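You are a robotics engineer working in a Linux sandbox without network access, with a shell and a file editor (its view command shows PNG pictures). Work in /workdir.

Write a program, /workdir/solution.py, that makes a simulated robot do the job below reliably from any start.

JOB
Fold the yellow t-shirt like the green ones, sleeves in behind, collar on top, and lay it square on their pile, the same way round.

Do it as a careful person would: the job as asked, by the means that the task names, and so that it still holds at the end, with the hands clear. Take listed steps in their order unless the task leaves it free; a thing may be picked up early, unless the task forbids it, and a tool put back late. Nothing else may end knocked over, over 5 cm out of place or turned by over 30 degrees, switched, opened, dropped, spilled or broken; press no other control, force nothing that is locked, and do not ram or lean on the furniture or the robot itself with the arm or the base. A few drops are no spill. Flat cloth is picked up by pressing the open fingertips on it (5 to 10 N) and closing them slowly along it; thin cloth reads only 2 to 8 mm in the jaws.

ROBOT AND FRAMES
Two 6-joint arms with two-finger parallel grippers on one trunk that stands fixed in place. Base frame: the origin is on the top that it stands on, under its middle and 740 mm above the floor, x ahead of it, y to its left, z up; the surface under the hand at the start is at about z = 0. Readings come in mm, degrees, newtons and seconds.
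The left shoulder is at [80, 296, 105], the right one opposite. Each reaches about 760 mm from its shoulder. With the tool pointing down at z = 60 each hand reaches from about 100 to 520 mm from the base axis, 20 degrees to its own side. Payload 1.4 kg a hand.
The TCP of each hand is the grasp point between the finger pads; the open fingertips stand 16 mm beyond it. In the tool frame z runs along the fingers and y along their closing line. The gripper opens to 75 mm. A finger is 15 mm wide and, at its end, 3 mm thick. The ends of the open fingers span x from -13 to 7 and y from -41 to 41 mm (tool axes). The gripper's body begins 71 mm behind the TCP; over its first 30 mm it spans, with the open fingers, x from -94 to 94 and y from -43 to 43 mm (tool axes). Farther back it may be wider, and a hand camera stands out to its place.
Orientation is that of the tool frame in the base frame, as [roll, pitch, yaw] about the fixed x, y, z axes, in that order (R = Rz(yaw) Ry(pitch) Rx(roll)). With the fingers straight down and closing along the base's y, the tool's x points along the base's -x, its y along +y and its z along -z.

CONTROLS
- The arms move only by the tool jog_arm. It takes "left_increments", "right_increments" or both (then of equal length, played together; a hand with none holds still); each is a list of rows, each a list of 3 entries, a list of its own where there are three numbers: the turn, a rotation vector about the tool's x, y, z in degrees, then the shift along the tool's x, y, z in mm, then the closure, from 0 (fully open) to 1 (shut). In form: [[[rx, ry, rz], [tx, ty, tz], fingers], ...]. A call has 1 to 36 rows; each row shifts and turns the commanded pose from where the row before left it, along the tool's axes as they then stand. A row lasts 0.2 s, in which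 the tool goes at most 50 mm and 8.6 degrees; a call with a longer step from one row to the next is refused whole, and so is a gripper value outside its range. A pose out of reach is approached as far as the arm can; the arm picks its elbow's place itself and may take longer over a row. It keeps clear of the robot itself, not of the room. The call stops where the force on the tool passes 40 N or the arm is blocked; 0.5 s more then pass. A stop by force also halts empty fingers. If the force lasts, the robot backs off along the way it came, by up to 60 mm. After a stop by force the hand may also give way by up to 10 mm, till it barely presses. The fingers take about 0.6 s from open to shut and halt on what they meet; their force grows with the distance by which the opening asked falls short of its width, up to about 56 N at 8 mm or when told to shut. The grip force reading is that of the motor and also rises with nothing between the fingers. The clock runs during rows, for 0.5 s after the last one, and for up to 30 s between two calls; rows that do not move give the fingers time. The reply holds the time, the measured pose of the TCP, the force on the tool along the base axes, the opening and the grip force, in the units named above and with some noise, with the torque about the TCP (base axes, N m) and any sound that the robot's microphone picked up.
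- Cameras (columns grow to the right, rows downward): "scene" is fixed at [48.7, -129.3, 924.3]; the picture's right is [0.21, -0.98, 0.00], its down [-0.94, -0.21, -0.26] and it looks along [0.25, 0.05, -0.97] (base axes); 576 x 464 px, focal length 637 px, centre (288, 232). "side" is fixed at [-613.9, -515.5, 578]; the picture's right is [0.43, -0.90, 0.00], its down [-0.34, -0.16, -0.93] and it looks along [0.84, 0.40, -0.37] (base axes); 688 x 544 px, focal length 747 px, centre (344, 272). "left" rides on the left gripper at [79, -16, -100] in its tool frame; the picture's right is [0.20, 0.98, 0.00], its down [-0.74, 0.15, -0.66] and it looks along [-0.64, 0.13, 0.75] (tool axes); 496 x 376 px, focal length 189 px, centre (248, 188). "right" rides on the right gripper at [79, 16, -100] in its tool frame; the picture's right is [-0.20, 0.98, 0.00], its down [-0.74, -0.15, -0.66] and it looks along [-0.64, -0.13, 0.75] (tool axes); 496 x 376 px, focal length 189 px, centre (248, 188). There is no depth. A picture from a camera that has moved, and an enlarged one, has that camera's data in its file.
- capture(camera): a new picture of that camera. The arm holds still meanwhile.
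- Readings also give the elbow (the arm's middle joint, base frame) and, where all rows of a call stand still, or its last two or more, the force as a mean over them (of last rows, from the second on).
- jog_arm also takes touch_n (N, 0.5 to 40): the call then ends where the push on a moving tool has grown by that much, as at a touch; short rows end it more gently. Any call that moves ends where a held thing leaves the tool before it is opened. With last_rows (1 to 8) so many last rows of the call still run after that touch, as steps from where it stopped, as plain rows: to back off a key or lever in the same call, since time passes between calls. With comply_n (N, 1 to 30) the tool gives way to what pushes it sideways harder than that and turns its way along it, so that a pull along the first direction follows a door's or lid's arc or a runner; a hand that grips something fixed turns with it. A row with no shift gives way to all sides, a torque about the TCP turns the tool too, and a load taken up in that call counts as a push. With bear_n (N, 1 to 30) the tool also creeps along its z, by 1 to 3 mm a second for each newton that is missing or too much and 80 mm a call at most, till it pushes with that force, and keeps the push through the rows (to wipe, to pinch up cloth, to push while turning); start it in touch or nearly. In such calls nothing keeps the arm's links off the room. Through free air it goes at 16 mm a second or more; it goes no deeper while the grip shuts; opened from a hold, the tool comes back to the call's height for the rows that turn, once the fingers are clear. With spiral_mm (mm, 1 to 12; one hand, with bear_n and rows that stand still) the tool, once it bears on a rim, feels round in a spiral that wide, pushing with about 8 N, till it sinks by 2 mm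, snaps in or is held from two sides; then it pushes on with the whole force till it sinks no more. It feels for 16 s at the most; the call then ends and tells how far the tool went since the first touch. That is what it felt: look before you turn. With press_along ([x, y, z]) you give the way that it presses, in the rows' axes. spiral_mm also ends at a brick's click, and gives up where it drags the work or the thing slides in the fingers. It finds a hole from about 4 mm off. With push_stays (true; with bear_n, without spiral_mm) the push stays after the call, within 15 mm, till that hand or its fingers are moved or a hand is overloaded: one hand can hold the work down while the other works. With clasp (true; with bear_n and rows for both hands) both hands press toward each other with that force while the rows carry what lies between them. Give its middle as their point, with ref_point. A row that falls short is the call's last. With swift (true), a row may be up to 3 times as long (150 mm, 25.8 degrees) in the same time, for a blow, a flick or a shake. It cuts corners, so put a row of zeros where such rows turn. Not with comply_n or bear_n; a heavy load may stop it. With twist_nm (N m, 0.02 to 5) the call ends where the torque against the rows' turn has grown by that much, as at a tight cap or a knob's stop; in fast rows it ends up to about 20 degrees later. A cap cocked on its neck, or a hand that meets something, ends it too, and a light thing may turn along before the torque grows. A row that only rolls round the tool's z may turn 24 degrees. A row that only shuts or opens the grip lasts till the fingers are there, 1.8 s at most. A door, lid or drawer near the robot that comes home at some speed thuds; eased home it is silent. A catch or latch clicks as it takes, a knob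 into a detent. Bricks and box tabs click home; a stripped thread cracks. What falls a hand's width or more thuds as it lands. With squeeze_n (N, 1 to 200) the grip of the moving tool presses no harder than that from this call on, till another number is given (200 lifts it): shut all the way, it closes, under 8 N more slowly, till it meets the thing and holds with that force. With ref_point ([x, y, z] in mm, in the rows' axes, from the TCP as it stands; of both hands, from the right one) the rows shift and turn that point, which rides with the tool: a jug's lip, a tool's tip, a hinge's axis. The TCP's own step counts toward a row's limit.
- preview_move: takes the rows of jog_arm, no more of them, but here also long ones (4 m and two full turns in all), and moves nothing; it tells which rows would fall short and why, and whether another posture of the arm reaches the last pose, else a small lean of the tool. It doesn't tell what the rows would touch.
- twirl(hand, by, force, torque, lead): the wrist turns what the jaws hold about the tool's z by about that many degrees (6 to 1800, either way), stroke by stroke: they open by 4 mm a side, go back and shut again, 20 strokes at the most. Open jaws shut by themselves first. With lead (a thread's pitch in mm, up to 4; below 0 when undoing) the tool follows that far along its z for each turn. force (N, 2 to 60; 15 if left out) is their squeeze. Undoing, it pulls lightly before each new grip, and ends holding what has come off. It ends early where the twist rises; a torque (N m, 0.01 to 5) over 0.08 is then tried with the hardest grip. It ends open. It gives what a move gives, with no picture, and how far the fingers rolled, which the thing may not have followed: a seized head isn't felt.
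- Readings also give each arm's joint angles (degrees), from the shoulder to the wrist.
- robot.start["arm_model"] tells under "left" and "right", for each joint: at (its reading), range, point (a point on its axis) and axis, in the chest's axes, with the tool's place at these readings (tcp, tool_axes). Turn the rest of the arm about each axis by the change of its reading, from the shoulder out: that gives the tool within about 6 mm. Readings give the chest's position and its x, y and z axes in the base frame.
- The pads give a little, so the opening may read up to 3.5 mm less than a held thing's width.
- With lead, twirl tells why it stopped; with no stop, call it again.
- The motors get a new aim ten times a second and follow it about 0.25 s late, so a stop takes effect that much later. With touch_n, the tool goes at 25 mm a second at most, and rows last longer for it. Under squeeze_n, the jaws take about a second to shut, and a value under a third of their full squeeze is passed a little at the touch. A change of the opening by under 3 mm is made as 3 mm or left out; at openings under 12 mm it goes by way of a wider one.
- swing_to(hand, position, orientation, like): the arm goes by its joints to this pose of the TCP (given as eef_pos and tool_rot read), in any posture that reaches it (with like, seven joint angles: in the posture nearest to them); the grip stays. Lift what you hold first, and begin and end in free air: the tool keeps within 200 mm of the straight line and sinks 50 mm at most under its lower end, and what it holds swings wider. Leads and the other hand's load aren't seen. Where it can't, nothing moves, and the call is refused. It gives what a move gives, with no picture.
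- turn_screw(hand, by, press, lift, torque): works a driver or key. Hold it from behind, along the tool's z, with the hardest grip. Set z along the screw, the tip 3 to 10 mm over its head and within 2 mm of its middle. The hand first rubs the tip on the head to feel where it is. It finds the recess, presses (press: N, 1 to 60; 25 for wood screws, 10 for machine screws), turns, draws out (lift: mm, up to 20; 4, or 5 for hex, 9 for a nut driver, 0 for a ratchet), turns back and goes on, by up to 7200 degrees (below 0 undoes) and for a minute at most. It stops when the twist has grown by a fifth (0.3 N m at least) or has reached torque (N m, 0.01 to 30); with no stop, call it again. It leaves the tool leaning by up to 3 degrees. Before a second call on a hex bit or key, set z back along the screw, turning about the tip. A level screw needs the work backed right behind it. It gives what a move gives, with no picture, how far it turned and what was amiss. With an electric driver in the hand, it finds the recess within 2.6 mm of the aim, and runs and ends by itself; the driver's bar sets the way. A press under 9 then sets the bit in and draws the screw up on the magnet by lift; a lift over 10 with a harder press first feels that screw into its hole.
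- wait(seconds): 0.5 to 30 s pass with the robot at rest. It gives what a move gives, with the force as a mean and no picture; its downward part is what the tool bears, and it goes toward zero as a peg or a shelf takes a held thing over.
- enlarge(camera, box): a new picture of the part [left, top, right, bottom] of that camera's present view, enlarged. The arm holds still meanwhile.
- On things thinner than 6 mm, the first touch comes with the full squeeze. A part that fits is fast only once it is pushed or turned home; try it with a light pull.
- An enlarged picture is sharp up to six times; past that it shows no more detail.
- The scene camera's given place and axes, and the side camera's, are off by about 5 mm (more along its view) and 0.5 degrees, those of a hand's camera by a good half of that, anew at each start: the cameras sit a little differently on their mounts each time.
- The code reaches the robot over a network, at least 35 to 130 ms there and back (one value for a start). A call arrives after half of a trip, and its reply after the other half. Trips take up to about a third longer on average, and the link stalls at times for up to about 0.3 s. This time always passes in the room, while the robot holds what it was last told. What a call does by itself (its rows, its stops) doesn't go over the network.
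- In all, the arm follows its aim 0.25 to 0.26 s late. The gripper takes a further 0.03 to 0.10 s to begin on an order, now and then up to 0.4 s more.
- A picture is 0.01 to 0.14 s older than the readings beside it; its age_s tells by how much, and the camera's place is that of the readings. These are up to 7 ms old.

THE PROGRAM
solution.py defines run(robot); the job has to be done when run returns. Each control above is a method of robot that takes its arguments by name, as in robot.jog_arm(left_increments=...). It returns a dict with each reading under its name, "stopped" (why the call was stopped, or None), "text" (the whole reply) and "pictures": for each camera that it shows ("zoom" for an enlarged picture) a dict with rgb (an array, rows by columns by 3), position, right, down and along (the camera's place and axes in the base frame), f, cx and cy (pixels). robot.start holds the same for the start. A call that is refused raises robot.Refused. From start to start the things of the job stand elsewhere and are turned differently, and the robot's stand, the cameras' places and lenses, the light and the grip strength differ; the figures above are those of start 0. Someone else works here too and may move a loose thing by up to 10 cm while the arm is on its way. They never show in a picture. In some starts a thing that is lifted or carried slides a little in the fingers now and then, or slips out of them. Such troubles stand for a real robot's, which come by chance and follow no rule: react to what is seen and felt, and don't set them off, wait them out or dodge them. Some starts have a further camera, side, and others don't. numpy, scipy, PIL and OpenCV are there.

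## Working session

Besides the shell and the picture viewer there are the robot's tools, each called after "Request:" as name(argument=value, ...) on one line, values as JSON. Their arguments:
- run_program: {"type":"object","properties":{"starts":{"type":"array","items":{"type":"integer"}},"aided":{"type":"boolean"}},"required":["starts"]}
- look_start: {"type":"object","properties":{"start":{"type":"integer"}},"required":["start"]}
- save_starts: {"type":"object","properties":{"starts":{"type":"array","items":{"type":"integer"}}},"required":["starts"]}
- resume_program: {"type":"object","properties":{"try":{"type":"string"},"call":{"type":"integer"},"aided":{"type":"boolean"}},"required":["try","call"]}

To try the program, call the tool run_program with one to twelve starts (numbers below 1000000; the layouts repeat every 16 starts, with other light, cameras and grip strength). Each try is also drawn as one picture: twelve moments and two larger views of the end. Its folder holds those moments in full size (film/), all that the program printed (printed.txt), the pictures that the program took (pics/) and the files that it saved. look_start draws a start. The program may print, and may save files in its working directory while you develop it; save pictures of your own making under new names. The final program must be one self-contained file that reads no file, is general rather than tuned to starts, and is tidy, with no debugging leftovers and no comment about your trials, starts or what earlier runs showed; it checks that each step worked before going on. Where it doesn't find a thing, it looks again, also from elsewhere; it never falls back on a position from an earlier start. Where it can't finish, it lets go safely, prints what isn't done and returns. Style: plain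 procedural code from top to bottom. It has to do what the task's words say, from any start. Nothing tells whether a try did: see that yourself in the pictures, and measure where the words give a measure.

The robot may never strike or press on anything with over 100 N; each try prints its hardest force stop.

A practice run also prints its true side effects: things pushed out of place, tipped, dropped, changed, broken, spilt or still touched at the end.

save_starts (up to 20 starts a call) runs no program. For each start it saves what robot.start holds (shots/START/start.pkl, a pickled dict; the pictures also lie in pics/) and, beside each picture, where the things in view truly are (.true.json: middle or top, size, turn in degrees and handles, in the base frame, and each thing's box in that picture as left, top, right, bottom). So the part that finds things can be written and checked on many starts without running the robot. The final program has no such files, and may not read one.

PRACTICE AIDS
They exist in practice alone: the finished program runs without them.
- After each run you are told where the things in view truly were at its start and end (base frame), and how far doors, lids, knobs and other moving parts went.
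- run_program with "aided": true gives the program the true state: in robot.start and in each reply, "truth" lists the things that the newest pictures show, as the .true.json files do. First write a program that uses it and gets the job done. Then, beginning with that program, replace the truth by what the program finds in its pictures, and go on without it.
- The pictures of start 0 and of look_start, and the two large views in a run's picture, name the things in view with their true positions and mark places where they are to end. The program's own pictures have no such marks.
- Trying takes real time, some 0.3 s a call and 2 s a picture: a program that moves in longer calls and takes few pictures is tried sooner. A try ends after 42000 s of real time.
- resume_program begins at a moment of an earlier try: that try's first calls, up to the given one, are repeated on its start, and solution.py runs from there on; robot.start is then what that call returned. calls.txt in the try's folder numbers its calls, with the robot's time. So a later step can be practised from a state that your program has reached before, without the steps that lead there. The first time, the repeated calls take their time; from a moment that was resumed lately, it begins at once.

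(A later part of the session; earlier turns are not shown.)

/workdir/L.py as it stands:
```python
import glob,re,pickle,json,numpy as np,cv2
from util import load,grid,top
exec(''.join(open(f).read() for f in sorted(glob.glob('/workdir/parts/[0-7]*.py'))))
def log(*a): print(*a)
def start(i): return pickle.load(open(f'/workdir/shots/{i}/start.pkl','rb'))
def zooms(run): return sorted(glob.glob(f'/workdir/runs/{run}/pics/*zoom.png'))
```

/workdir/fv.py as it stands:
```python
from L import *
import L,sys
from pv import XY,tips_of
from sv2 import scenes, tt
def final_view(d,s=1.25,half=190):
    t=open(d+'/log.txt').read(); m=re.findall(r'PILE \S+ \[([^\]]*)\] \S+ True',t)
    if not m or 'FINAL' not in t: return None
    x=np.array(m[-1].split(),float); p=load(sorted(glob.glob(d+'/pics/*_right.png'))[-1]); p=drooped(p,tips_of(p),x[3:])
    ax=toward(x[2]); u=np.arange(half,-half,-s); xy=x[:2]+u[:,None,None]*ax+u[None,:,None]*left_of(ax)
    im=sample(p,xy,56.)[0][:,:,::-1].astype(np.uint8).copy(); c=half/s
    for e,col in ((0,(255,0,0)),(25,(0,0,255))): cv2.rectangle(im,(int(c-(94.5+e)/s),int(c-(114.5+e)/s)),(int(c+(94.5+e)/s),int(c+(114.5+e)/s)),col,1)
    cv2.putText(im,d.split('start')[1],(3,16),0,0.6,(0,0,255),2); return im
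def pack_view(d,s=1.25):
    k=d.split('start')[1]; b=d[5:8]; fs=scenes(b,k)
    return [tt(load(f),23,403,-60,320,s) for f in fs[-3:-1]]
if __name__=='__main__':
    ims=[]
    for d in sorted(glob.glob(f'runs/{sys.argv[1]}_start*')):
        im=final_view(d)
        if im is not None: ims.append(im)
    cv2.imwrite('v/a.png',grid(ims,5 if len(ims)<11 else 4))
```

```bash
cd /workdir && cat parts/40_pile.py parts/50_spread.py
```

```text
# ---------------------------------------------------------------- the pile
# A folded shirt is known by its middle and the direction to its collar.

PILE_TOP = 40.0
FOLDED = np.array([228.0, 186.0])
PILE_CORNER = np.array([112.0, 88.0])
HALF_TOP = np.array([[-110.0, 0.0], [-109.0, 76.0], [-99.0, 86.0], [88.0, 89.0], [98.0, 63.0], [110.0, 50.0], [100.0, 24.0], [98.0, 0.0]])


def frame_of(axis):
    return np.array([axis, left_of(axis)])


def rays_to_plane(picture, pixels, z):
    """Where pixels (n, 2) lie on a level plane."""
    slopes = (pixels - [picture["cx"], picture["cy"]]) / picture["f"]
    rays = slopes @ np.array([picture["right"], picture["down"]], float) + picture["along"]
    position = np.asarray(picture["position"], float)
    return position[:2] + rays[:, :2] * ((z - position[2]) / np.minimum(rays[:, 2:], -1e-3))


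def green_mask(colours, shown):
    """Where the green cloth is, and where there is light enough to tell."""
    light = colours.sum(-1)
    r, g, b = np.moveaxis(np.log(colours + 4.0), -1, 0)
    lit = shown & (light > 0.3 * np.percentile(light[shown], 70))
    return (g - r > max(np.percentile((g - r)[lit], 20.0) + 0.14, 0.04)) & (g - b > 0.04), lit


def green_top(picture):
    """The upper face of the pile: places that it covers, places of its print, and pixels of its free edge."""
    colours, shown = sample(picture, GRID, PILE_TOP)
    if (shown & on_table(GRID)).sum() < 5000:
        return None
    greenish, lit = green_mask(colours, shown & on_table(GRID))
    green, light = largest_patch(lit & greenish), colours.sum(-1)
    if green.sum() * CELL ** 2 < 5000.0:
        return None
    blue = lit & (colours[..., 2] > 1.16 * colours[..., 1]) & ndimage.binary_dilation(green, iterations=8)
    top = largest_patch(green & (light > 0.72 * np.median(light[green])) | ndimage.binary_dilation(blue, iterations=2))
    hidden = ~shown | ndimage.binary_opening(~lit & ~greenish, iterations=3)
    free = top & ~ndimage.binary_erosion(top) & ~ndimage.binary_dilation(hidden, iterations=4)
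    if blue.sum() < 30 or free.sum() < 60:
        return None
    return GRID[top], GRID[blue], project(picture, np.column_stack([GRID[free], np.full(free.sum(), PILE_TOP)]))[0][::2]


def pile_corner(picture, tips, axis):
    """Where the right corner of the pile's crease lies, as the fingertips will find it; None if it doesn't show."""
    steps = np.arange(-140.0, 140.0, CELL)
    colours, shown = sample(picture, tips[:2] + steps[:, None, None] * axis + steps[None, :, None] * left_of(axis), PILE_TOP - 4.0)
    greenish, lit = green_mask(colours, shown)
    green = largest_patch(greenish & lit)
    columns = np.flatnonzero(green.any(0))
    if len(columns) < 25:
        return None
    return tips[:2] + np.median(steps[np.argmax(green[:, columns[10:40]], axis=0)]) * axis + steps[columns[0]] * left_of(axis)


def off_outline(points, middle, axis):
    """How far points lie from the outline of a folded shirt."""
    local = np.stack([(points - middle) @ axis, np.abs((points - middle) @ left_of(axis))], 1)
    return segment_distance(local[:, None], HALF_TOP[:-1], HALF_TOP[1:]).min(1)


def drooped(picture, tips, droop):
    """A hand's picture, with the hand turned about its fingertips (degrees about x and y) and raised (mm) by droop."""
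    turn, lever = np.array([droop[0], droop[1], 0.0]), np.asarray(picture["position"], float) - tips
    return remounted(picture, np.concatenate([Rot.from_rotvec(turn, degrees=True).apply(lever) - lever + droop[2] * UP, turn]))


def pile_in(picture, tips):
    """The pile in a hand's picture, as the fingertips will find it, with the hand's droop; None if it doesn't show."""
    top = green_top(picture)
    if top is None:
        return None
    covered, printed, edge = top

    def misfit(x):
        off = off_outline(rays_to_plane(drooped(picture, tips, x[3:]), edge, PILE_TOP), x[:2], toward(x[2]))
        return np.concatenate([off / 4.0, x[3:] / [3.0, 3.0, 10.0]])

    middle = covered.mean(0)
    to_collar = middle - printed.mean(0)
    fits = [optimize.least_squares(misfit, [*middle, heading(to_collar) + turn, 0.0, 0.0, 0.0], loss="soft_l1", f_scale=0.7, max_nfev=25)
            for turn in (-40.0, 0.0, 40.0)]
    x = min(fits, key=lambda fit: fit.cost).x
    sure = np.linalg.norm(to_collar - 43.0 * toward(x[2])) < 15.0 and np.percentile(misfit(x)[:-3], 80) < 1.5 and np.abs(x[3:5]).max() < 10.0
    log("PILE", last.get("time"), x.round(1), (4.0 * np.percentile(misfit(x)[:-3], 80)).round(1), sure)  # DEV
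    return {"middle": x[:2] if sure else middle, "axis": toward(x[2]), "droop": x[3:], "sure": sure}


# ---------------------------------------------------------------- spreading the shirt out
# The shirt is laid face down between the robot and the wall, with its hem toward the wall.

OUT = room["wall"][0][:2]
ALONG = -left_of(OUT)
MIDDLE, HEM, HEM_SPAN = 213.0, 430.0, 282.0
PATIENCE = 900.0


def spot(along, out):
    return along * ALONG + out * OUT


def scene_picture(robot):
    reply = robot.capture(camera="scene")
    told(reply)  # DEV
    return remounted(reply["pictures"]["scene"], room["scene error"])


def look(robot):
    """The yellow shirt as it lies; if the scene camera misses it, the right hand's camera looks round."""
    shirt = shirt_in(scene_picture(robot))
    if shirt is None:
        let_go(robot)
        shirt = shirt_in(scene_picture(robot))
    for along in (MIDDLE, MIDDLE + 250.0, MIDDLE - 200.0):
        if shirt is None:
            shirt = shirt_in(look_from(robot, view_of(spot(along, 200.0))))
    if shirt is None:
        raise Unfinished("the yellow t-shirt can't be seen")
    return shirt


def face_up(shirt):
    return len(shirt["print"]) * CELL ** 2 > 300.0


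def end_of(shirt, way):
    """The shirt's farthest end in a direction."""
    return shirt["outline"][np.argmax(shirt["outline"] @ way)]


def far_end(shirt, hold):
    """Of the ends that lie far from where the shirt was drawn to, the one most to the left."""
    distances = np.linalg.norm(shirt["outline"] - hold, axis=1)
    ends = shirt["outline"][(distances == ndimage.maximum_filter1d(distances, 21, mode="wrap")) & (distances > 0.78 * distances.max())]
    return ends[np.argmax(ends @ left_of(shirt["points"].mean(0) - hold))]


def open_hem(shirt):
    """The hem's corners (hand -> corner) and the way from them to the collar, if the hem lies open; else None."""
    found = []
    for turn in np.arange(-180.0, 180.0, 20.0):
        a, b = (end_of(shirt, toward(heading(OUT) + turn + k)) for k in (39.0, -39.0))
        if not 255.0 < np.linalg.norm(b - a) < 345.0:
            continue
        axis = -left_of(unit(b - a))
        uneven = np.abs(edges_along(shirt["points"], 0.5 * (a + b), -left_of(axis), np.arange(-110.0, 111.0, 10.0))[:, 0])
        askew = np.abs(edges_along(shirt["points"], 0.5 * (a + b), axis, [50.0, 90.0, 130.0]) - [-153.0, 153.0])
        if (uneven < 35.0).all() and (askew < 45.0).all():
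            cost = uneven.mean() + 0.5 * askew.mean() + 0.1 * min(abs(turn), 90.0)
            found.append((cost, dict(zip(SIDE, sorted((a, b), key=lambda p: -p[1]))), axis))
    return min(found, key=lambda f: f[0])[1:] if found and shirt["area"] > 80000.0 else None


def lies_flat(shirt, least_width):
    """The body's frame if the shirt lies spread out and face down where it can be folded, else None."""
    if shirt["area"] < 400.0 * least_width or face_up(shirt):
        return None
    body = body_frame(shirt, -OUT)
    widths = np.diff(edges_along(shirt["points"], body["hem"], body["axis"], np.arange(40.0, 230.0, 20.0)))
    log("  flat", round(shirt["area"] / 1e3), round(body["width"]), round(body["length"]), np.abs(widths - body["width"]).max().round(), (body["hem"] @ np.array([ALONG, OUT]).T).round(), round(heading(-body["axis"])))  # DEV
    in_place = abs(body["hem"] @ ALONG - MIDDLE) < 30.0 and abs(body["hem"] @ OUT - HEM) < 28.0 and -body["axis"] @ OUT > 0.985
    whole = least_width < body["width"] < 340.0 and 405.0 < body["length"] < 450.0 and (np.abs(widths - body["width"]) < 24.0).all()
    return body if in_place and whole else None


def take_ends(robot, shirt, ends):
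    """Pinches the shirt just inside ends of it (hand -> end). False if a hand gets no hold."""
    inward = {h: unit(shirt["points"][np.linalg.norm(shirt["points"] - end, axis=1) < 60.0].mean(0) - end) for h, end in ends.items()}
    wishes = {h: (end + 22.0 * inward[h], heading(inward[h]), 90.0, None) for h, end in ends.items()}
    return take_hold(robot, grips_for(wishes), inward) is not None


def take_loose_end(robot, shirt):
    """Pinches the loose end that lies over a heap at its deepest notch: lightly, and deeper if the hand stays empty."""
    sides = spatial.ConvexHull(shirt["outline"]).equations
    depths = -(shirt["outline"] @ sides[:, :2].T + sides[:, 2])
    notch = np.argmax(depths.min(1))
    inward = -sides[np.argmin(depths[notch]), :2]
    xy = shirt["outline"][notch] + 19.0 * inward
    for z in (18.0, 12.0, 6.0):
        grips = grips_for({"right": (xy, facing("right", xy) + 90.0, 45.0, None)}, z)
        if grips and pinch(robot, grips, {"right": inward}, gap=45.0, clear=60.0, press=False) and holds("right"):
            return True
        let_go(robot, gap=40.0, hands=["right"], stay=True)
    return False


def draw_out(robot):
    """Hangs the shirt from the right hand and lays it down long, so that its far end lies before the left hand."""
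    ways = [(aim["right"][:2], max(aim["right"][2], 120.0)), (spot(235.0, 174.0), 420.0), (spot(172.0, 253.0), 510.0),
            (spot(95.0, 360.0), 490.0), (spot(371.0, -21.0), 25.0)]
    return carry(robot, {"right": [held_at("right", xy, z) for xy, z in ways]}, 260.0)


def take_lowest_end(robot, shirt):
    """Draws a crumpled shirt out by any end that the right hand gets hold of, and takes the end that hung lowest."""
    ends = (end_of(shirt, toward(heading(ALONG) + turn)) for turn in (0.0, 60.0, -60.0, 120.0, 180.0))
    if not any(take_ends(robot, shirt, {"right": end}) for end in ends) or not draw_out(robot):
        return False
    hold = aim["right"][:2]
    let_go(robot)
    shirt = look(robot)
    return take_ends(robot, shirt, {"right": far_end(shirt, hold)})


def span():
    return np.linalg.norm(measured("left")[:2] - measured("right")[:2])


def abreast(width, *places):
    """Routes that keep the hands side by side, a width apart, through places (way out from the robot, height)."""
    return {h: [held_at(h, spot(MIDDLE - 0.5 * s * width, out), z) for out, z in places] for h, s in SIDE.items()}


def lay_by_ends(robot, shirt, ends):
    """Takes ends of the shirt (hand -> end), hangs it taut between the hands and lays it down toward the robot."""
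    if not take_ends(robot, shirt, ends):
        return
    width = np.clip(span() - 20.0, 220.0, 410.0)
    if not carry(robot, abreast(width, (275.0, 300.0), (400.0, 380.0), (420.0, 360.0)), 240.0, rest=2):
        return
    lag = width - span()
    while width < 400.0 and width - span() < lag + 16.0:
        width += 20.0
        if not carry(robot, abreast(width, (420.0, 360.0)), 120.0):
            return
        log("  widen", round(width), round(span()))  # DEV
    width = min(width, span() + lag)
    routes = abreast(width, (395.0, 340.0))
    if carry(robot, {h: routes[h] + end for h, end in abreast(width - 20.0, (115.0, 22.0)).items()}, 260.0):
        let_go(robot)


def lay_by_hem(robot, corners, axis):
    """Hangs the shirt from its hem's corners (hand -> corner) and lays it down away from the robot."""
    inward = {h: unit(unit(corners[OTHER[h]] - corners[h]) + axis) for h in SIDE}
    held = take_hold(robot, grips_for({h: (corners[h] + 22.0 * inward[h], heading(axis), 90.0, None) for h in SIDE}), inward)
    if held is None:
        return
    routes = abreast(HEM_SPAN, (250.0, 400.0), (75.0, 480.0))
    if not carry(robot, {h: [held_at(h, aim[h][:2] + 20.0 * axis, 80.0)] + routes[h] for h in SIDE}, 260.0, rest=2):
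        return
    routes = abreast(HEM_SPAN, (HEM - 420.0, 450.0), (HEM - 36.0, 48.0), (HEM - 16.0, 12.0))
    for hand, route in routes.items():
        hold = held[hand][0]
        for pose in route[1:]:
            pose[2] += hold[2] + max(droop_of(hand, pose) - droop_of(hand, hold), 0.0)
    if carry(robot, routes, 260.0):
        let_go(robot, {hand: 8.0 * OUT for hand in SIDE})


def next_ends(shirt, laid_by_hem):
    """The two ends by which a shirt that lies partly open is to be hung next."""
    ends = {h: end_of(shirt, -s * ALONG - 0.4 * OUT) for h, s in SIDE.items()}
    if not laid_by_hem:
        apex = end_of(shirt, OUT)
        return {**ends, "left" if apex @ ALONG < MIDDLE else "right": apex}
    return {"left": end_of(shirt, OUT - ALONG), "right": ends["left"]} if face_up(shirt) else ends


def spread_out(robot, heaped):
    """Brings the shirt to lie flat and face down. Returns how it is seen and its body's frame."""
    lays = []
    while last["time"] < PATIENCE:
        shirt = look(robot)
        body = lies_flat(shirt, 298.0 if lays.count("hem") < 2 else 285.0)
        log("LOOK", last["time"], "area", round(shirt["area"] / 1e3), "print", len(shirt["print"]), lays)  # DEV
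        if body:
            return shirt, body
        hem, laid_by_hem = open_hem(shirt), lays[-1:] == ["hem"]
        if hem and lays[-2:] != ["hem", "hem"] and not (laid_by_hem and face_up(shirt)):
            lays.append("hem")
            lay_by_hem(robot, *hem)
        elif 0 < lays.count("ends") < 4 and shirt["area"] > 50000.0:
            lays.append("ends")
            lay_by_ends(robot, shirt, next_ends(shirt, laid_by_hem))
        elif (heaped and take_loose_end(robot, shirt) or take_lowest_end(robot, shirt)) and draw_out(robot):
            lays = ["ends"]
            shirt = look(robot)
            lay_by_ends(robot, shirt, {"left": far_end(shirt, aim["right"][:2])})
        heaped = False
        let_go(robot)
    raise Unfinished("the t-shirt would not spread out flat")
```

```bash
cd /workdir && cat parts/60_fold.py parts/70_stack.py parts/80_job.py x_res.py
```

```text
# ---------------------------------------------------------------- folding
# The sides are folded in a little farther at the hem, so that the lower half stays hidden behind the upper.

SHORT = 20.0


def crease_at(stations):
    """How far from the body's middle line the sides are folded."""
    return np.interp(stations, [0.0, 385.0], [76.0, 84.0])


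def places_on(body, stations, offsets):
    """Places at stations along the body's middle line and offsets to the left of it."""
    return body["hem"] + np.stack(np.broadcast_arrays(stations, offsets), -1) @ frame_of(body["axis"])


def side_edge(shirt, body, side, stations):
    """How far from the body's middle line the cloth ends on one side (1 left of the axis, -1 right)."""
    return np.nan_to_num(side * edges_along(shirt["points"], body["hem"], body["axis"], stations)[:, int(side > 0)])


def hem_edge(shirt, body, offset):
    """The station at which the cloth begins, at an offset to the left of the body's middle line."""
    starts = edges_along(shirt["points"], body["hem"], -left_of(body["axis"]), np.array([-6.0, 0.0, 6.0]) - offset)[:, 0]
    return np.median(np.nan_to_num(starts))


def near_hem(shirt, body, side):
    """The place on one side's edge that lies a finger's width from the hem: its station and its offset."""
    offset = side_edge(shirt, body, side, [28.0])[0]
    station = np.clip(hem_edge(shirt, body, side * (offset - 20.0)) + 18.0, 5.0, 60.0)
    return station, side_edge(shirt, body, side, [station])[0]


def on_sleeve(shirt, body, side):
    """The place on one sleeve's edge by which it takes the shoulder along: its station and its offset."""
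    stations = np.arange(280.0, 345.0, 5.0)
    offsets = side_edge(shirt, body, side, stations)
    near_mast = np.maximum(118.0 - np.linalg.norm(places_on(body, stations, side * (offsets - 10.0)), axis=1), 0.0)
    best = np.argmax(offsets + 0.6 * stations - 5.0 * near_mast)
    return stations[best], offsets[best]


def draw_to_crease(robot, hands, crease, out, near):
    """Draws a held flap on until its fold lies on the crease's places; each hand minds the places this near to it."""
    for first in (True, False):
        shirt = shirt_in(scene_picture(robot), least=0.05)
        past = reach_past(shirt, crease, out) if shirt else np.full(len(crease), np.nan)
        more = {}
        for hand in hands:
            mine = np.isfinite(past) & (np.abs((crease - aim[hand][:2]) @ left_of(out)) < near)
            more[hand] = np.clip(2.0 * np.median(past[mine]), -8.0, 60.0) if mine.sum() > 3 else SHORT * first
        log("  past", last["time"], np.nan_to_num(past[::2], nan=99).round().astype(int).tolist(), np.round(list(more.values())))  # DEV
        if first or max(more.values()) > 8.0:
            if not carry(robot, {h: [changed(aim[h], aim[h][:2] - more[h] * out, aim[h][2] - 8.0 * first)] for h in hands}, 80.0):
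                return False
    return True


def to_fold_in(shirt, body, side):
    """The places on one side's edge by which it has to be folded in: hand -> (station, offset)."""
    stations = np.arange(15.0, body["length"] - 30.0, 5.0)
    offsets = side_edge(shirt, body, side, stations)
    excess = offsets - crease_at(stations)
    log("STRIP", last["time"], side, offsets[::4].round().astype(int).tolist(), excess.max().round())  # DEV
    if np.percentile(excess, 30.0) > 40.0:
        return {"left": near_hem(shirt, body, side), "right": on_sleeve(shirt, body, side)}
    k = np.argmax(excess)
    return {"left" if stations[k] < 200.0 else "right": (stations[k], offsets[k])} if excess[k] > 18.0 else {}


def fold_in(robot, body, side, places):
    """Folds one side's edge in over the back. places: hand -> (station, offset) on that edge."""
    out = side * left_of(body["axis"])
    wishes = {h: (places_on(body, station, side * (offset - 20.0)), heading(out), 30.0, None) for h, (station, offset) in places.items()}
    held = take_hold(robot, grips_for(wishes), {hand: -out for hand in places}, dict.fromkeys(places, 20.0))
    if held is None:
        return
    routes = {}
    for hand, (station, offset) in places.items():
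        hold, depth = held[hand]
        beyond = offset - crease_at(station)
        step = max(2.0 * (beyond - depth) - SHORT * (1.0 if station < 200.0 else 1.8), beyond + 10.0)
        routes[hand] = arc(hand, hold, -step * out, 18.0 if station < 200.0 else 22.0, 0.42, 30.0)
    stations = np.arange(20.0, 380.0, 10.0)
    if carry(robot, routes, 140.0) and draw_to_crease(robot, places, places_on(body, stations, side * crease_at(stations)), out, 110.0):
        let_go(robot, {hand: -18.0 * out for hand in places}, gap=20.0)


def fold_sides(robot, shirt, body):
    """Folds both sides with their sleeves in behind. Returns the strip as it is seen, or None if it is not straight."""
    for folds_left in range(5, -1, -1):
        side, places = max(((side, to_fold_in(shirt, body, side)) for side in (-1.0, 1.0)), key=lambda wish: len(wish[1]))
        if not places or not folds_left:
            break
        fold_in(robot, body, side, places)
        shirt = look(robot)
    stations = np.arange(200.0, 370.0, 10.0)
    width = np.median(side_edge(shirt, body, -1.0, stations) + side_edge(shirt, body, 1.0, stations))
    return shirt if not places and width > FOLDED[1] - 36.0 else None


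def fold_hem_up(robot, strip, body):
    """Folds the strip's lower part up over its back."""
    axis, across = body["axis"], left_of(body["axis"])
    stations = np.arange(250.0, 370.0, 10.0)
    chest = 0.5 * np.median(side_edge(strip, body, 1.0, stations) - side_edge(strip, body, -1.0, stations))
    crease = np.percentile((strip["points"] - body["hem"]) @ axis, 99.5) - FOLDED[0]
    (_, left_edge), (station, right_edge) = near_hem(strip, body, -1.0), near_hem(strip, body, 1.0)
    start = hem_edge(strip, body, 20.0 - left_edge)
    places = {"left": places_on(body, start + 22.0, 20.0 - left_edge), "right": places_on(body, station, right_edge - 22.0)}
    log("HALF", last["time"], round(chest), round(crease), round(start), round(left_edge), round(station), round(right_edge))  # DEV
    wishes = {h: (places[h], heading(way), 15.0, places[h] + 320.0 * axis) for h, way in (("left", axis), ("right", across))}
    held = take_hold(robot, grips_for(wishes), {"left": axis, "right": -across}, dict.fromkeys(SIDE, 22.0))
    if held is None:
        return
    routes = {}
    for hand, begin, spread in (("left", start + held["left"][1], -4.0), ("right", station, 9.0)):
        step = (2.0 * (crease - begin) - 3.0 * SHORT) * axis + (chest - 0.5 * (right_edge - left_edge) + spread) * across
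        routes[hand] = arc(hand, held[hand][0], step, 38.0, 0.4, 20.0)
    routes = next((r for r in (leaned_apart(routes, gap) for gap in (40.0, 55.0, 70.0)) if can_follow(robot, r)), leaned_apart(routes))
    if carry(robot, routes, 170.0) and draw_to_crease(robot, SIDE, places_on(body, crease, np.arange(-66.0, 67.0, 6.0)), -axis, 55.0):
        show("  half")  # DEV
        let_go(robot, {"left": 16.0 * axis, "right": 14.0 * across + 4.0 * axis}, gap=20.0)


def fold_up(robot, shirt, body):
    """Folds the flat shirt. Returns how it is seen then and its box, or None if it has not come out neat."""
    shirt = fold_sides(robot, shirt, body)
    if shirt is None:
        return None
    for _ in range(2):
        fold_hem_up(robot, shirt, body)
        shirt = look(robot)
        box = box_of(shirt, body["axis"])
        boxed(box)  # DEV
        if box["size"][0] < body["length"] - 30.0:
            break
    neat = (np.abs(box["size"] - FOLDED + [2.0, 8.0]) < [28.0, 26.0]).all() and box["fill"] > 0.88 and box["out"] < 20.0
    return (shirt, box) if neat or room["lenient"] else None


# ---------------------------------------------------------------- onto the pile
# The folded shirt is hung by its crease, laid down face up and in line with the pile, as far onto it as both
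# hands reach, and then drawn home along its diagonal by the right corner of its crease.

TUCK = {"left": 12.0, "right": 30.0}


def view_of(xy):
    """The pose from which the right hand's camera sees all round a place from above."""
    steps = np.arange(-200.0, 201.0, 50.0)
    ranges = (xy[0] + steps, xy[1] + steps, (170.0, 230.0, 290.0), np.arange(-15.0, 50.0, 15.0), np.arange(-30.0, 31.0, 15.0),
              np.arange(-90.0, 91.0, 45.0), (opening(14.0),))
    poses = np.stack(np.meshgrid(*ranges, indexing="ij"), -1).reshape(-1, 7)
    axes, lens = axes_of("right", poses), room["right lens"]
    rim = np.array([[*(xy + 170.0 * toward(a)), PILE_TOP] for a in np.arange(0.0, 360.0, 30.0)])
    pixels, depth = project(lens, (rim - poses[:, None, :3]) @ axes)
    column, row = np.abs(pixels[..., 0] - lens["cx"]), pixels[..., 1] - lens["cy"]
    seen = (depth > 50.0) & (column < lens["cx"] - 25.0) & (row > 15.0 - lens["cy"]) & (row < np.minimum(0.9 * column - 25.0, 70.0))
    sight = poses[:, :3] + axes @ lens["position"] - [*xy, PILE_TOP]
    cost = 25.0 * (~seen).sum(1) + np.degrees(np.arccos(sight[:, 2] / np.linalg.norm(sight, axis=1)))
    cost += np.linalg.norm(sight, axis=1) / 20.0 + 0.04 * np.abs(poses[:, 5]) + 0.1 * np.abs(poses[:, 4])
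    poses = poses[np.argsort(cost)[:6000]]
    return poses[np.argmax(slack("right", poses) >= 4.0)]


def look_from(robot, pose):
    """A picture of the right hand's camera from a pose."""
    move(robot, {"right": route_to("right", pose, 150.0)}, speed=300.0, rest=2)
    reply = robot.capture(camera="right")
    told(reply)  # DEV
    return reply["pictures"]["right"]


def over_pile(pile, xy, height):
    """The pose in which the right hand holds the shirt's crease above the pile."""
    axes = Rot.from_euler("z", heading(pile["axis"]) - 90.0, degrees=True).as_matrix() @ DOWN
    return tipped("right", pose_of("right", np.array([*xy, PILE_TOP + height]), axes, 1.0), -PILE_CORNER @ frame_of(pile["axis"]), 25.0)


def set_right(robot, pile):
    """The pile's middle as the right hand finds it from close above the corner that it will go to."""
    to_middle = PILE_CORNER @ frame_of(pile["axis"])
    picture = look_from(robot, changed(over_pile(pile, pile["middle"] - 0.5 * to_middle, 50.0), closure=opening(14.0)))
    corner = pile_corner(picture, measured("right")[:3], pile["axis"])
    log("  corner", corner is not None and (frame_of(pile["axis"]) @ (corner + to_middle - pile["middle"])).round())  # DEV
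    return corner + to_middle if corner is not None and np.linalg.norm(corner + to_middle - pile["middle"]) < 45.0 else pile["middle"]


def find_pile(robot):
    """The pile, with the pose from which it was seen from above."""
    for guess in (spot(590.0, 60.0), spot(600.0, -130.0), spot(600.0, 250.0), spot(400.0, 100.0)):
        for _ in range(3):
            pose = view_of(guess)
            pile = pile_in(look_from(robot, pose), measured("right")[:3])
            if pile is None:
                break
            if pile["sure"] and np.linalg.norm(pile["middle"] - guess) < 70.0:
                return {**pile, "view": pose, "target": set_right(robot, pile)}
            guess = pile["middle"]
    raise Unfinished("the pile of green t-shirts can't be seen")


def take_crease(robot, folded, box):
    """Pinches the folded shirt at the corners of its crease: the left hand takes the side's edge, the right hand the crease.

    Returns for each hand its pose, and its place on the shirt: toward the collar from the middle, and toward the left hand."""
    axis, across = box["axis"], left_of(box["axis"])
    frame, held = {"hem": box["middle"], "axis": axis}, {}
    for hand, way, depth, station, inset in (("left", across, 23.0, 15.0, 23.0), ("right", axis, 30.0, 30.0, 13.0)):
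        offset = SIDE[hand] * (inset - side_edge(folded, frame, -SIDE[hand], 30.0 - 0.5 * box["size"][:1])[0])
        start = hem_edge(folded, frame, offset)
        grips = grips_for({hand: (places_on(frame, start + station, offset), heading(way), 0.0, None)}, 6.0, cameras=axis - across)
        hold = take_hold(robot, grips, {hand: way}, {hand: depth}, gap=44.0, least=2.2)
        if hold is None:
            return None
        held[hand] = hold[hand][0], np.array([start + 8.0, (box["middle"] - measured(hand)[:2]) @ across])
        log("  holds", hand, round(start), round(offset), hold[hand][1], ((measured(hand)[:2] - box["middle"]) @ frame_of(axis).T).round())  # DEV
        if hand == "left" and not carry(robot, {hand: [changed(held[hand][0], z=24.0, tilt=50.0)]}, 200.0):
            return None
    return held


def holds_at(hand, seam, point, axis, slant, tuck):
    """Poses that hold cloth which hangs slanted toward axis and turn it toward the other hand by tuck; and their costs.

    seam is the line, in the tool's axes, along which the cloth leaves the fingers; it may bend about this line."""
    poses = np.array([[*point, tilt, lean, 0.0, 1.0] for tilt in np.arange(-20.0, 111.0, 4.0) for lean in np.arange(-56.0, 57.0, 4.0)])
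    down, inward = np.array([*toward(slant)[1] * axis, -toward(slant)[0]]), np.array([*-SIDE[hand] * left_of(axis), 0.0])
    down, inward = frame_of(toward(tuck)) @ [down, inward]
    along, ahead = (down, inward) if hand == "left" else (inward, down)
    seen = along @ axes_of(hand, poses)
    poses[:, 5] = wrap(np.degrees(np.arctan2(seen[:, 1], seen[:, 0])) - heading(seam) - 45.0) + 45.0
    poses = np.vstack([changed(np.zeros(7), spin=roll) + poses for roll in (0.0, 15.0, 30.0)])
    axes = axes_of(hand, poses)
    off = axes @ seam - along
    cost = (off ** 2).sum(1) + 2.0 * (off @ ahead) ** 2 - 0.3 * axes[:, :, 2] @ unit(ahead - {"left": 0.3, "right": 2.0}[hand] * UP)
    cost -= 3.0 * np.minimum(slack(hand, poses) - 1.0, 0.0)
    best = np.argsort(cost)[np.arange(30) ** 2]
    return poses[best], cost[best]


def best_pair(left, right):
    """Of poses with costs for the left hand and for the right, the best two that keep the arms apart."""
    i, j = np.indices((len(left[0]), len(right[0]))).reshape(2, -1)
    best = np.argmin(left[1][i] + right[1][j] - 0.1 * np.minimum(arms_apart(left[0][i], right[0][j]) - 30.0, 0.0))
    return {"left": left[0][i[best]], "right": right[0][j[best]]}


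def turning_routes(held, box, middle, axis):
    """Routes that hang the folded shirt by its crease, and then lay it face up with this middle and axis."""
    length = 0.5 * box["size"][0] - held["right"][1][0]
    turn, low, high = wrap(heading(axis) - heading(-box["axis"])), PILE_TOP + 36.0, PILE_TOP + length + 20.0
    starts = {h: hold[:2] + 60.0 * box["axis"] for h, (hold, _) in held.items()}
    ends = {h: middle + (place + [0.0, 4.0 * SIDE[h]]) @ frame_of(axis) for h, (_, place) in held.items()}
    seams = {h: way @ axes_of(h, held[h][0])[0, :2] for h, way in (("left", box["axis"]), ("right", -left_of(box["axis"])))}
    ahead = (length + 20.0) * axis
    ahead += np.clip(reach("left", ends["left"] + ahead) - 755.0, 0.0, 40.0) * left_of(axis)
    steps = [(starts, 140.0, -box["axis"], -30.0, 0.0)]
    steps += [({h: (1.0 - s) * starts[h] + s * (ends[h] + ahead) for h in SIDE}, high, toward(heading(axis) - (1.0 - s) * turn), 0.0, 1.0)
              for s in (0.0, 0.5, 1.0)]
    steps += [({h: ends[h] + share * ahead for h in SIDE}, low + rise * (high - low), axis, slant, tuck)
              for share, rise, slant, tuck in ((0.55, 0.5, 20.0, 1.0), (0.25, 0.16, 45.0, 0.6), (0.0, 0.0, 65.0, 0.0))]
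    pairs = [{"left": aim["left"], "right": changed(held["right"][0], z=24.0)}]
    for places, z, way, slant, tuck in steps:
        pairs.append(best_pair(*(holds_at(h, seams[h], [*places[h], z], way, slant, tuck * TUCK[h]) for h in SIDE)))
    return {h: [pair[h] for pair in pairs] for h in SIDE}


def nearest_turning(robot, held, box, pile):
    """The turning routes that leave the shirt as little way along its diagonal from home as both arms allow."""
    frame, tried = frame_of(pile["axis"]), []
    for way in np.arange(0.0, 381.0, 15.0):
        middle = pile["target"] - way * unit(held["right"][1]) @ frame
        if reach("left", middle + held["left"][1] @ frame) > 768.0 or len(tried) > 5:
            continue
        routes = turning_routes(held, box, middle, pile["axis"])
        poses = {h: np.array(route[1:]) for h, route in routes.items()}
        margin = min([slack(h, poses[h]).min() for h in SIDE] + [arms_apart(poses["left"], poses["right"]).min() - 26.0])
        log("TURN", way, round(heading(pile["axis"])), round(margin), *[str(poses[h][:, 3:6].round().astype(int).tolist()).replace(", ", ",") for h in SIDE])  # DEV
        if margin >= 0.0 and can_follow(robot, routes):
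            return routes
        tried.append((min(margin, 0.0), routes))
    return max(tried, key=lambda t: t[0])[1]


def tow(robot, pile, home):
    """Draws the shirt home by the corner that the right hand holds, and lets it go."""
    frame = frame_of(pile["axis"])  # DEV
    way = home - aim["right"][:2]
    if np.linalg.norm(way) > 20.0:
        if not carry(robot, {"right": [over_pile(pile, home - share * way, 40.0) for share in (0.7, 0.1)]}, 110.0):
            return False
        log("  tow", (frame @ (home - measured("right")[:2])).round(), measured("right")[:3].round())  # DEV
        if not carry(robot, {"right": [over_pile(pile, aim["right"][:2] + home - measured("right")[:2], 24.0)]}, 90.0):
            return False
    log("  tow", (frame @ (home - measured("right")[:2])).round(), measured("right")[:3].round())  # DEV
    let_go(robot, {"right": -18.0 * unit(pile["axis"] + 0.3 * left_of(pile["axis"]))}, gap=24.0, hands=["right"], stay=True)
    return True


def turn_onto_pile(robot, folded, box, pile):
    """Turns the folded shirt face up and lays it on the pile. False if it was not taken or was lost on the way."""
    held = take_crease(robot, folded, box)
    if held is None:
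        return False
    routes = nearest_turning(robot, held, box, pile)
    if not carry(robot, {h: route[:5] for h, route in routes.items()}, 200.0, rest=1):
        return False
    show("  hung"); peek(robot)  # DEV
    if not carry(robot, {h: route[5:-1] for h, route in routes.items()}, 170.0):
        return False
    show("  turned"); peek(robot)  # DEV
    errors = {h: np.clip(measured(h)[:2] - aim[h][:2], -12.0, 12.0) for h in SIDE}
    if not carry(robot, {h: [changed(route[-1], route[-1][:2] - errors[h])] for h, route in routes.items()}, 120.0):
        return False
    show("  laid"); peek(robot)  # DEV
    let_go(robot, {"left": -40.0 * toward(facing("left", aim["left"]))}, gap=24.0, hands=["left"])
    scene_picture(robot)  # DEV
    return tow(robot, pile, pile["target"] + held["right"][1] @ frame_of(pile["axis"]))


def shirt_on(robot, pile):
    """The yellow shirt as it is seen from above the pile, or None."""
    picture = look_from(robot, pile["view"])
    return shirt_in(drooped(picture, measured("right")[:3], pile["droop"]), PILE_TOP + 16.0)


def fault_of(shirt, pile):
    """What is wrong with the way the shirt lies on the pile, or None."""
    if shirt is None:
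        return "the t-shirt is not on the pile"
    box, frame = box_of(shirt, pile["axis"]), frame_of(pile["axis"])
    shift, turn = frame @ (box["middle"] - pile["middle"]), wrap(heading(box["axis"]) - heading(pile["axis"]))
    boxed(box); log("FINAL", shift.round(), round(turn), box["size"].round())  # DEV
    if not face_up(shirt) or (box["middle"] - shirt["print"].mean(0)) @ pile["axis"] < 10.0:
        return "the t-shirt is not the same way round as the others"
    if (np.abs(box["size"] - FOLDED) > 25.0).any() or box["fill"] < 0.86 or box["out"] > 16.0:
        return "the t-shirt is not folded neatly to the size of the others"
    if (np.abs(shift) + 0.5 * np.abs(box["size"] - FOLDED) > 25.0).any() or abs(turn) > 10.0:
        return "the t-shirt does not lie square on the pile"
    return None


def take_off(robot, shirt, pile):
    """Lifts the shirt off the pile, as far as it lies on it, and lays it on the table."""
    local = np.abs((shirt["points"] - pile["middle"]) @ frame_of(pile["axis"]).T)
    above = shirt["points"][(local < 0.5 * FOLDED - 20.0).all(1)]
    if len(above) * CELL ** 2 < 3000.0:
        return
    xy = above.mean(0)
    grips = grips_for({"right": (xy, facing("right", xy) + 90.0, 45.0, None)}, PILE_TOP + 10.0)
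    if take_hold(robot, grips, {"right": pile["axis"]}) and carry(robot, {"right": [held_at("right", xy, 400.0)]}, 200.0):
        draw_out(robot)


# ---------------------------------------------------------------- the job

def get_ready(robot):
    """Takes in how the arms and the cameras stand, and clears the view of the table."""
    last.update(robot.start)
    for hand in SIDE:
        aim[hand] = measured(hand)
    pictures = robot.start["pictures"]
    room["scene error"] = scene_error(pictures["scene"])
    axes, picture = axes_of("right", aim["right"])[0], pictures["right"]
    room["right lens"] = {**picture, "position": (np.asarray(picture["position"], float) - aim["right"][:3]) @ axes,
                          **{k: np.asarray(picture[k], float) @ axes for k in ("right", "down", "along")}}
    let_go(robot)


def do_job(robot):
    """Spreads, folds and stacks the shirt; begins again from the table while the result is not neat."""
    get_ready(robot)
    room["lenient"] = True  # DEV
    fault, heaped = "the t-shirt is not folded", True
    while last["time"] < PATIENCE:
        folded = fold_up(robot, *spread_out(robot, heaped))
        heaped = False
        if folded is None:
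            log("BAD FOLD"); return  # DEV
            continue
        pile = find_pile(robot)
        turn_onto_pile(robot, *folded, pile)
        shirt = shirt_on(robot, pile)
        fault = fault_of(shirt, pile)
        log("FAULT", fault); return  # DEV
        if fault is None:
            return
        if shirt and last["time"] < PATIENCE - 250.0:
            take_off(robot, shirt, pile)
        elif shirt:
            break
        let_go(robot)
    raise Unfinished(fault)


def run(robot):
    try:
        do_job(robot)
        print("The t-shirt lies folded on the pile.")
    except Unfinished as why:
        log("UNFINISHED", why)  # DEV
        print("Not done:", why)
    let_go(robot)


CAP = 9999.0
def peek(robot):
    p = 0.5 * (aim["left"][:3] + aim["right"][:3]); p[2] = max(p[2] - 110, 60)
    cam = "side" if room.get("side") else None
    if cam:
        u, z = project(room["side"], p); r = 230 * room["side"]["f"] / z
        told(robot.enlarge(camera="side", box=[int(max(0, u[0] - r)), int(max(0, u[1] - r)), int(min(688, u[0] + r)), int(min(544, u[1] + r))]))
    robot.capture(camera="right")


def begin(robot):
    last.update(robot.wait(seconds=0.5))
    for hand in SIDE:
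        anchor(robot, hand)
    room["lenient"] = True
    room["scene error"] = scene_error(robot.capture(camera="scene")["pictures"]["scene"])
    try: room["side"] = robot.capture(camera="side")["pictures"]["side"]
    except Exception: pass
    axes, picture = axes_of("right", aim["right"])[0], robot.capture(camera="right")["pictures"]["right"]
    room["right lens"] = {**picture, "position": (np.asarray(picture["position"], float) - aim["right"][:3]) @ axes,
                          **{k: np.asarray(picture[k], float) @ axes for k in ("right", "down", "along")}}


def run(robot):
    begin(robot)
    shirt = look(robot)
    if shirt["area"] > 100000:
        folded = fold_up(robot, shirt, body_frame(shirt, -OUT))
    else:
        folded = shirt, box_of(shirt, -OUT)
    pile = find_pile(robot)
    turn_onto_pile(robot, *folded, pile)
    log("FAULT", fault_of(shirt_on(robot, pile), pile))
    let_go(robot)
```

```bash
cd /workdir && cat packs.py sv2.py rv.py ed.py; ls runs | tail -30; python packs.py 019
```

```text
from L import *
import sys,json
def tr(l): return json.loads(re.sub(r',0(\d)',r',0.0\1',l.split('truth')[1]))
def packs(b):
  for d in sorted(glob.glob(f'runs/{b}_start*')):
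    Ls=open(d+'/log.txt').read().split('\n')
    for j,l in enumerate(Ls):
        if l.startswith('BOX') and not Ls[j+1].startswith('FINAL'):
            m=re.match(r'BOX \S+ \[([^\]]*)\] (\S+) \[([^\]]*)\]',l); mid=np.array(m[1].split(),float); F=frame_of(toward(float(m[2])))
            t=tr([x for x in Ls[:j] if 'truth' in x][-1]); loc=lambda p:[*((F@(np.array(p[:2])-mid))*[1,-1]).round().astype(int).tolist(),p[2]]
            print(d[-2:],m[3],'hem',[loc(p) for p in t[0][:2]],'sleeve',[loc(p) for p in t[0][2:]],'neck',loc(t[1]),'top',t[3])
if __name__=='__main__': packs(sys.argv[1])
import sys,glob,re,json
from util import *
OUT=np.array([.70,.714]); AL=np.array([.714,-.70])
def tt(p,t0,t1,n0,n1,s=1.25,z=8):
    N,T=np.meshgrid(np.arange(n1,n0,-s),np.arange(t0,t1,s),indexing='ij')
    P=np.concatenate([N[...,None]*OUT+T[...,None]*AL,np.full(N.shape+(1,),z)],-1)
    uv=proj(p,P).astype(np.float32)
    return cv2.remap(np.ascontiguousarray(p['rgb'][:,:,::-1]),uv[...,0]-.5,uv[...,1]-.5,cv2.INTER_CUBIC)
def scenes(b,k): return [f for f in sorted(glob.glob(f'runs/{b}_start{k}/pics/*_scene.png')) if '/000_' not in f]
def sheet(b,ks,idx=None,cols=8,box=(-40,480,-40,520),s=2.2,out='v/a.png'):
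    rows=[]
    for k in ks:
        fs=scenes(b,k); sel=fs if idx is None else [fs[i] if -len(fs)<=i<len(fs) else None for i in idx]
        ims=[]
        for f in sel:
            if f is None: ims.append(np.zeros((10,10,3),np.uint8)); continue
            im=tt(load(f),*box,s); cv2.putText(im,f'{k} '+f.split('/')[-1][:3],(3,14),0,0.5,(0,0,255),1); ims.append(im)
        while idx is None and len(ims)%cols: ims.append(np.zeros((10,10,3),np.uint8))
        rows+=ims
    cv2.imwrite(out,grid(rows,cols))
from L import *
import sys,json
from pv import XY
from fv import final_view
from sv2 import scenes,tt
def local(d):
    k=int(d.split('start')[1]); x,y,h=XY[k%16]; F=frame_of(toward(h)); L=open(d+'/log.txt').read().split('\n')
    i=[j for j,l in enumerate(L) if 'hung' in l]
    if not i: return
    for l in L[i[0]:]:
        if 'truth' in l:
            t=json.loads(__import__('re').sub(r',0(\d)',r',0.0\1',l.split('truth')[1])); loc=lambda p:[*(F@(np.array(p[:2])-[x,y])).round().astype(int).tolist(),p[2]]
            print(k,'own',[loc(p) for p in t[0]],'neck',loc(t[1]),'top',t[3],'cor',[loc(p)[:2] for p in t[4]])
def view(d,n=4):
    fs=sorted(glob.glob(d+'/pics/*zoom.png'))[-n:]+sorted(glob.glob(d+'/pics/*right.png'))[-5:]
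    ims=[cv2.resize(cv2.imread(f),(500,420)) for f in fs]
    f=final_view(d,0.9)
    if f is not None: ims.append(cv2.resize(f,(420,420)))
    cv2.imwrite('v/a.png',grid(ims,3)); local(d)
import re
def sub(path, old, new, count=1):
    s=open(path).read(); assert old in s, (path, old[:60]); open(path,'w').write(s.replace(old,new,count))
def subdef(path, name, new):
    s=open(path).read(); m=re.search(r'^def '+name+r'\(.*?(?=^def |^[A-Z_]+ = |^# ---|\Z)', s, re.S|re.M); assert m, name
    tail='\n\n' if m.end()<len(s) else ''
    open(path,'w').write(s[:m.start()]+(new.strip('\n')+'\n'+tail if new else '')+s[m.end():])
A,H,S,P,SP,F,ST,J=['parts/'+n+'.py' for n in '10_arm 20_hands 30_sight 40_pile 50_spread 60_fold 70_stack 80_job'.split()]
018_start17
018_start18
018_start19
018_start20
018_start21
018_start22
018_start23
018_start24
018_start25
018_start26
018_start27
019_start32
019_start33
019_start34
019_start35
019_start36
019_start37
019_start38
019_start39
019_start40
019_start41
019_start42
019_start43
020_start32
021_start32
022_start32
023_start32
024_start32
025_start32
026_start32
32 219. 171. hem [[68, -11, 20], [75, -10, 38]] sleeve [[-36, -32, 11], [16, 61, 12]] neck [105, -11, 2] top 59
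33 225. 176. hem [[57, 8, 30], [30, -48, 41]] sleeve [[12, -8, 8], [13, 57, 10]] neck [110, -1, 3] top 61
34 221. 174. hem [[53, -10, 33], [45, -37, 42]] sleeve [[6, -55, 14], [9, 60, 12]] neck [107, -8, 2] top 60
35 224. 173. hem [[53, -1, 25], [14, -43, 55]] sleeve [[-11, -85, 4], [39, 46, 9]] neck [108, -16, 2] top 70
38 231. 180. hem [[41, 1, 41], [82, -62, 19]] sleeve [[29, -52, 16], [-14, 83, 16]] neck [112, 5, 2] top 70
39 221. 179. hem [[64, 15, 20], [52, -16, 35]] sleeve [[4, 25, 21], [38, 65, 10]] neck [107, 0, 2] top 53
40 414. 169. hem [[-209, 2, 9], [-182, -38, 10]] sleeve [[104, -83, 9], [132, 66, 32]] neck [204, -3, 2] top 50
40 233. 173. hem [[49, -30, 39], [9, -40, 22]] sleeve [[10, -84, 6], [48, 61, 32]] neck [114, -9, 2] top 68
42 222. 173. hem [[70, 13, 9], [69, -4, 23]] sleeve [[2, -18, 27], [25, -56, 13]] neck [109, 1, 2] top 50
43 223. 173. hem [[78, 24, 21], [36, -31, 60]] sleeve [[6, -63, 20], [18, 43, 13]] neck [108, -13, 2] top 62
```

```bash
cd /workdir && sed -n 20,80p runs/019_start32/calls.txt | cut -c1-110; cat runs/019_start32/log.txt | cut -c1-220 | sed -n 1,200p | grep -v truth | head -70
```

```text
20 44.4 s jog_arm
21 47.6 s jog_arm
22 49.0 s jog_arm
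23 52.6 s jog_arm
24 52.7 s capture
25 56.3 s jog_arm
26 57.5 s jog_arm
27 57.6 s capture
28 57.8 s capture
29 59.6 s jog_arm
30 59.6 s capture
31 61.8 s jog_arm
32 63.9 s jog_arm
33 63.9 s capture
34 65.1 s jog_arm
35 65.2 s capture
36 66.2 s jog_arm
37 72.6 s jog_arm
38 75.6 s jog_arm
39 75.7 s capture
40 79.4 s jog_arm
41 81.1 s jog_arm
42 81.2 s capture
43 81.3 s capture
44 83.1 s jog_arm
45 83.1 s capture
46 83.2 s capture
47 85.4 s jog_arm
48 88.0 s jog_arm
49 88.1 s capture
50 89.5 s jog_arm
51 89.6 s capture
52 90.5 s jog_arm
53 91.9 s jog_arm
54 94.9 s jog_arm
55 95.0 s capture
56 99.1 s jog_arm
57 100.3 s jog_arm
58 100.4 s capture
59 100.5 s capture
60 102.8 s jog_arm
61 102.8 s capture
62 102.9 s capture
63 105.2 s jog_arm
64 105.3 s capture
65 107.5 s jog_arm
66 108.0 s preview_move
67 111.6 s jog_arm
68 111.7 s capture
69 113.0 s jog_arm
70 113.1 s capture
71 114.0 s jog_arm
72 120.0 s jog_arm
73 123.4 s jog_arm
74 123.5 s capture
75 126.8 s jog_arm
76 126.9 s capture
77 130.5 s jog_arm
78 131.7 s jog_arm
79 131.7 s capture
80 131.8 s capture
   green [449.0, -400.0, 31.0] -61.0
LOOK 2.4 area 30 print 0 []
  hover 5.1 r [155,-175,47,-11,1,1] e[-5,-3,9] gap 45.6
  pinch 9.2 r [169,-171,22,-9,1,1] e[-1,4,6] gap 2.2
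  hover 17.7 l [217,148,24,-2,-1,-76] e[-13,5,4] gap 36.9
  pinch 21.1 l [239,129,4,3,-1,-77] e[1,-6,14] gap 2.5
  widen 408 399
LOOK 33.0 area 107 print 0 ['ends']
  hover 37.3 l [342,251,27,-1,-1,34] e[-3,1,7] gap 35.0 r [527,40,53,35,-4,6] e[-3,0,15] gap 37.2
  pinch 40.7 l [344,246,1,1,0,35] e[7,2,14] gap 2.2 r [537,51,7,39,-4,7] e[16,9,26] gap 2.5
  flat 137 319 432 9.0 [213. 429.] 45
LOOK 52.6 area 137 print 0 ['ends', 'hem']
STRIP 52.6 -1.0 [155, 156, 156, 156, 157, 158, 158, 158, 160, 160, 160, 161, 180, 192, 184, 183, 180, 177, 174, 138] 110.0
STRIP 52.6 1.0 [156, 153, 156, 156, 157, 157, 159, 160, 159, 160, 160, 161, 172, 195, 192, 184, 172, 162, 151, 131] 113.0
  hover 56.3 l [320,252,26,0,3,-57] e[-11,0,6] gap 37.2 r [94,48,29,-1,1,6] e[-4,-5,9] gap 36.6
  edge left 4.5 [337. 250.   4.]
  edge right 12.5 [96. 55.  5.]
  edge right 7.5 [88. 58.  6.]
  pinch 61.8 l [345,243,2,5,3,-57] e[1,2,15] gap 2.5 r [101,55,4,1,0,5] e[-5,5,18] gap 2.2
  past 63.9 [4, 4, 5, 8, 7, 9, 10, 11, 10, 10, 11, 10, 9, 12, 14, 17, 19, 21] [13. 28.]
  past 65.1 [-4, -3, -3, -2, -1, 1, 1, 4, 3, 3, 4, 4, 4, 5, 6, 8, 11, 11] [-6. 12.]
STRIP 75.6 -1.0 [76, 77, 77, 79, 80, 82, 83, 83, 85, 85, 83, 83, 82, 81, 82, 84, 85, 87, 88, 88] 5.0
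STRIP 75.6 1.0 [156, 153, 158, 156, 156, 157, 157, 157, 157, 157, 157, 158, 170, 195, 191, 181, 169, 161, 148, 128] 112.0
  hover 79.4 l [531,33,45,26,19,-39] e[-4,0,12] gap 36.6 r [339,-198,26,-1,1,-21] e[-3,-1,6] gap 36.9
  edge left 14.5 [536.  33.   8.]
  edge right -5.5 [ 344. -196.    4.]
  edge left 7.5 [541.  23.   9.]
  edge right -2.5 [ 336. -192.    2.]
  pinch 85.4 l [543,31,8,27,21,-38] e[14,-11,27] gap 2.2 r [329,-186,1,1,-2,-23] e[9,-5,16] gap 2.2
  past 88.0 [23, 22, 20, 17, 17, 15, 15, 13, 11, 10, 9, 8, 6, 6, 7, 5, 6, 7] [36. 13.]
  past 89.5 [-6, -2, 1, 2, 4, 5, 7, 7, 7, 6, 6, 5, 3, 4, 4, 4, 5, 4] [4. 8.]
STRIP 94.9 -1.0 [78, 79, 77, 77, 79, 79, 80, 80, 82, 82, 82, 82, 79, 81, 82, 84, 87, 88, 90, 90] 6.0
STRIP 94.9 1.0 [73, 77, 80, 81, 84, 85, 88, 88, 88, 88, 88, 88, 88, 86, 86, 85, 86, 84, 83, 81] 8.0
HALF 94.9 1 192 -7 78 11 71
  hover 99.1 l [398,207,13,33,-16,20] e[-15,6,-7] gap 35.3 r [497,98,51,38,9,-12] e[1,-8,11] gap 37.8
  edge left -8.5 [432. 196.  12.]
  edge right -21.5 [502. 105.  13.]
  edge left 2.5 [421. 189.  12.]
  edge right 11.5 [480. 127.  12.]
  edge right -44.5 [479. 124.  12.]
  pinch 107.5 l [424,176,12,43,-17,22] e[28,-1,24] gap 3.1 r [479,132,11,44,10,-12] e[20,10,28] gap 2.5
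  preview []
ARMS 22.0 0 15 [[402, 177, 2, 38, -18, 20], [461, 127, 1, 38, 15, -8]]
  past 111.6 [14, 14, 14, 14, 14, 14, 14, 13, 10, 8, 5, 4] [28. 21.]
  past 113.0 [9, 9, 7, 7, 7, 6, 6, 4, 1, 0, -2, -3] [14.  4.]
  half 114.0 l [178,-68,45,4,32,-10] e[7,-1,3] gap 3.1 r [243,-105,42,22,29,-1] e[0,4,0] gap 2.5
BOX 123.4 [245. -57.] -139 [219. 171.] 1.0 10
PILE 126.8 [ 473.3 -392.2   28.4    0.1   -3.7   15.3] 1.8 True
  hover 130.5 l [266,75,24,26,1,-2] e[-9,9,-2] gap 40.9 r [362,-45,32,-1,19,90] e[-3,-5,6] gap 41.5
  edge left 1.5 [283.  56.  12.]
  edge right 10.5 [367. -41.  11.]
  pinch 134.0 l [279,40,11,34,2,-2] e[18,-10,18] gap 2.8 r [357,-43,9,3,22,91] e[9,11,20] gap 6.5
TURN 120.0 28 0 [[603, -171, 286, 87, 0, 21], [667, -288, 286, 62, 13, 62], [409, -277, 66, 58, 20, 3], [473, -393, 76, 12, 17, 52]]
  preview []
  turned 141.6 l [408,-276,82,58,18,4] e[-1,1,16] gap 2.5 r [467,-390,71,9,17,53] e[-5,3,-5] gap 5.0
  corner [-16.   6.]
  tow [-67. -25.] [ 446. -447.   92.]
  tow [-1. -2.] [ 399. -499.   76.]
  tow [-0. -3.] [ 398. -499.   66.]
BOX 155.9 [ 467. -379.] 21 [232. 226.] 0.94 12
FINAL [ 1. 15.] -7 [232. 226.]
FAULT the t-shirt is not folded neatly to the size of the others
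```

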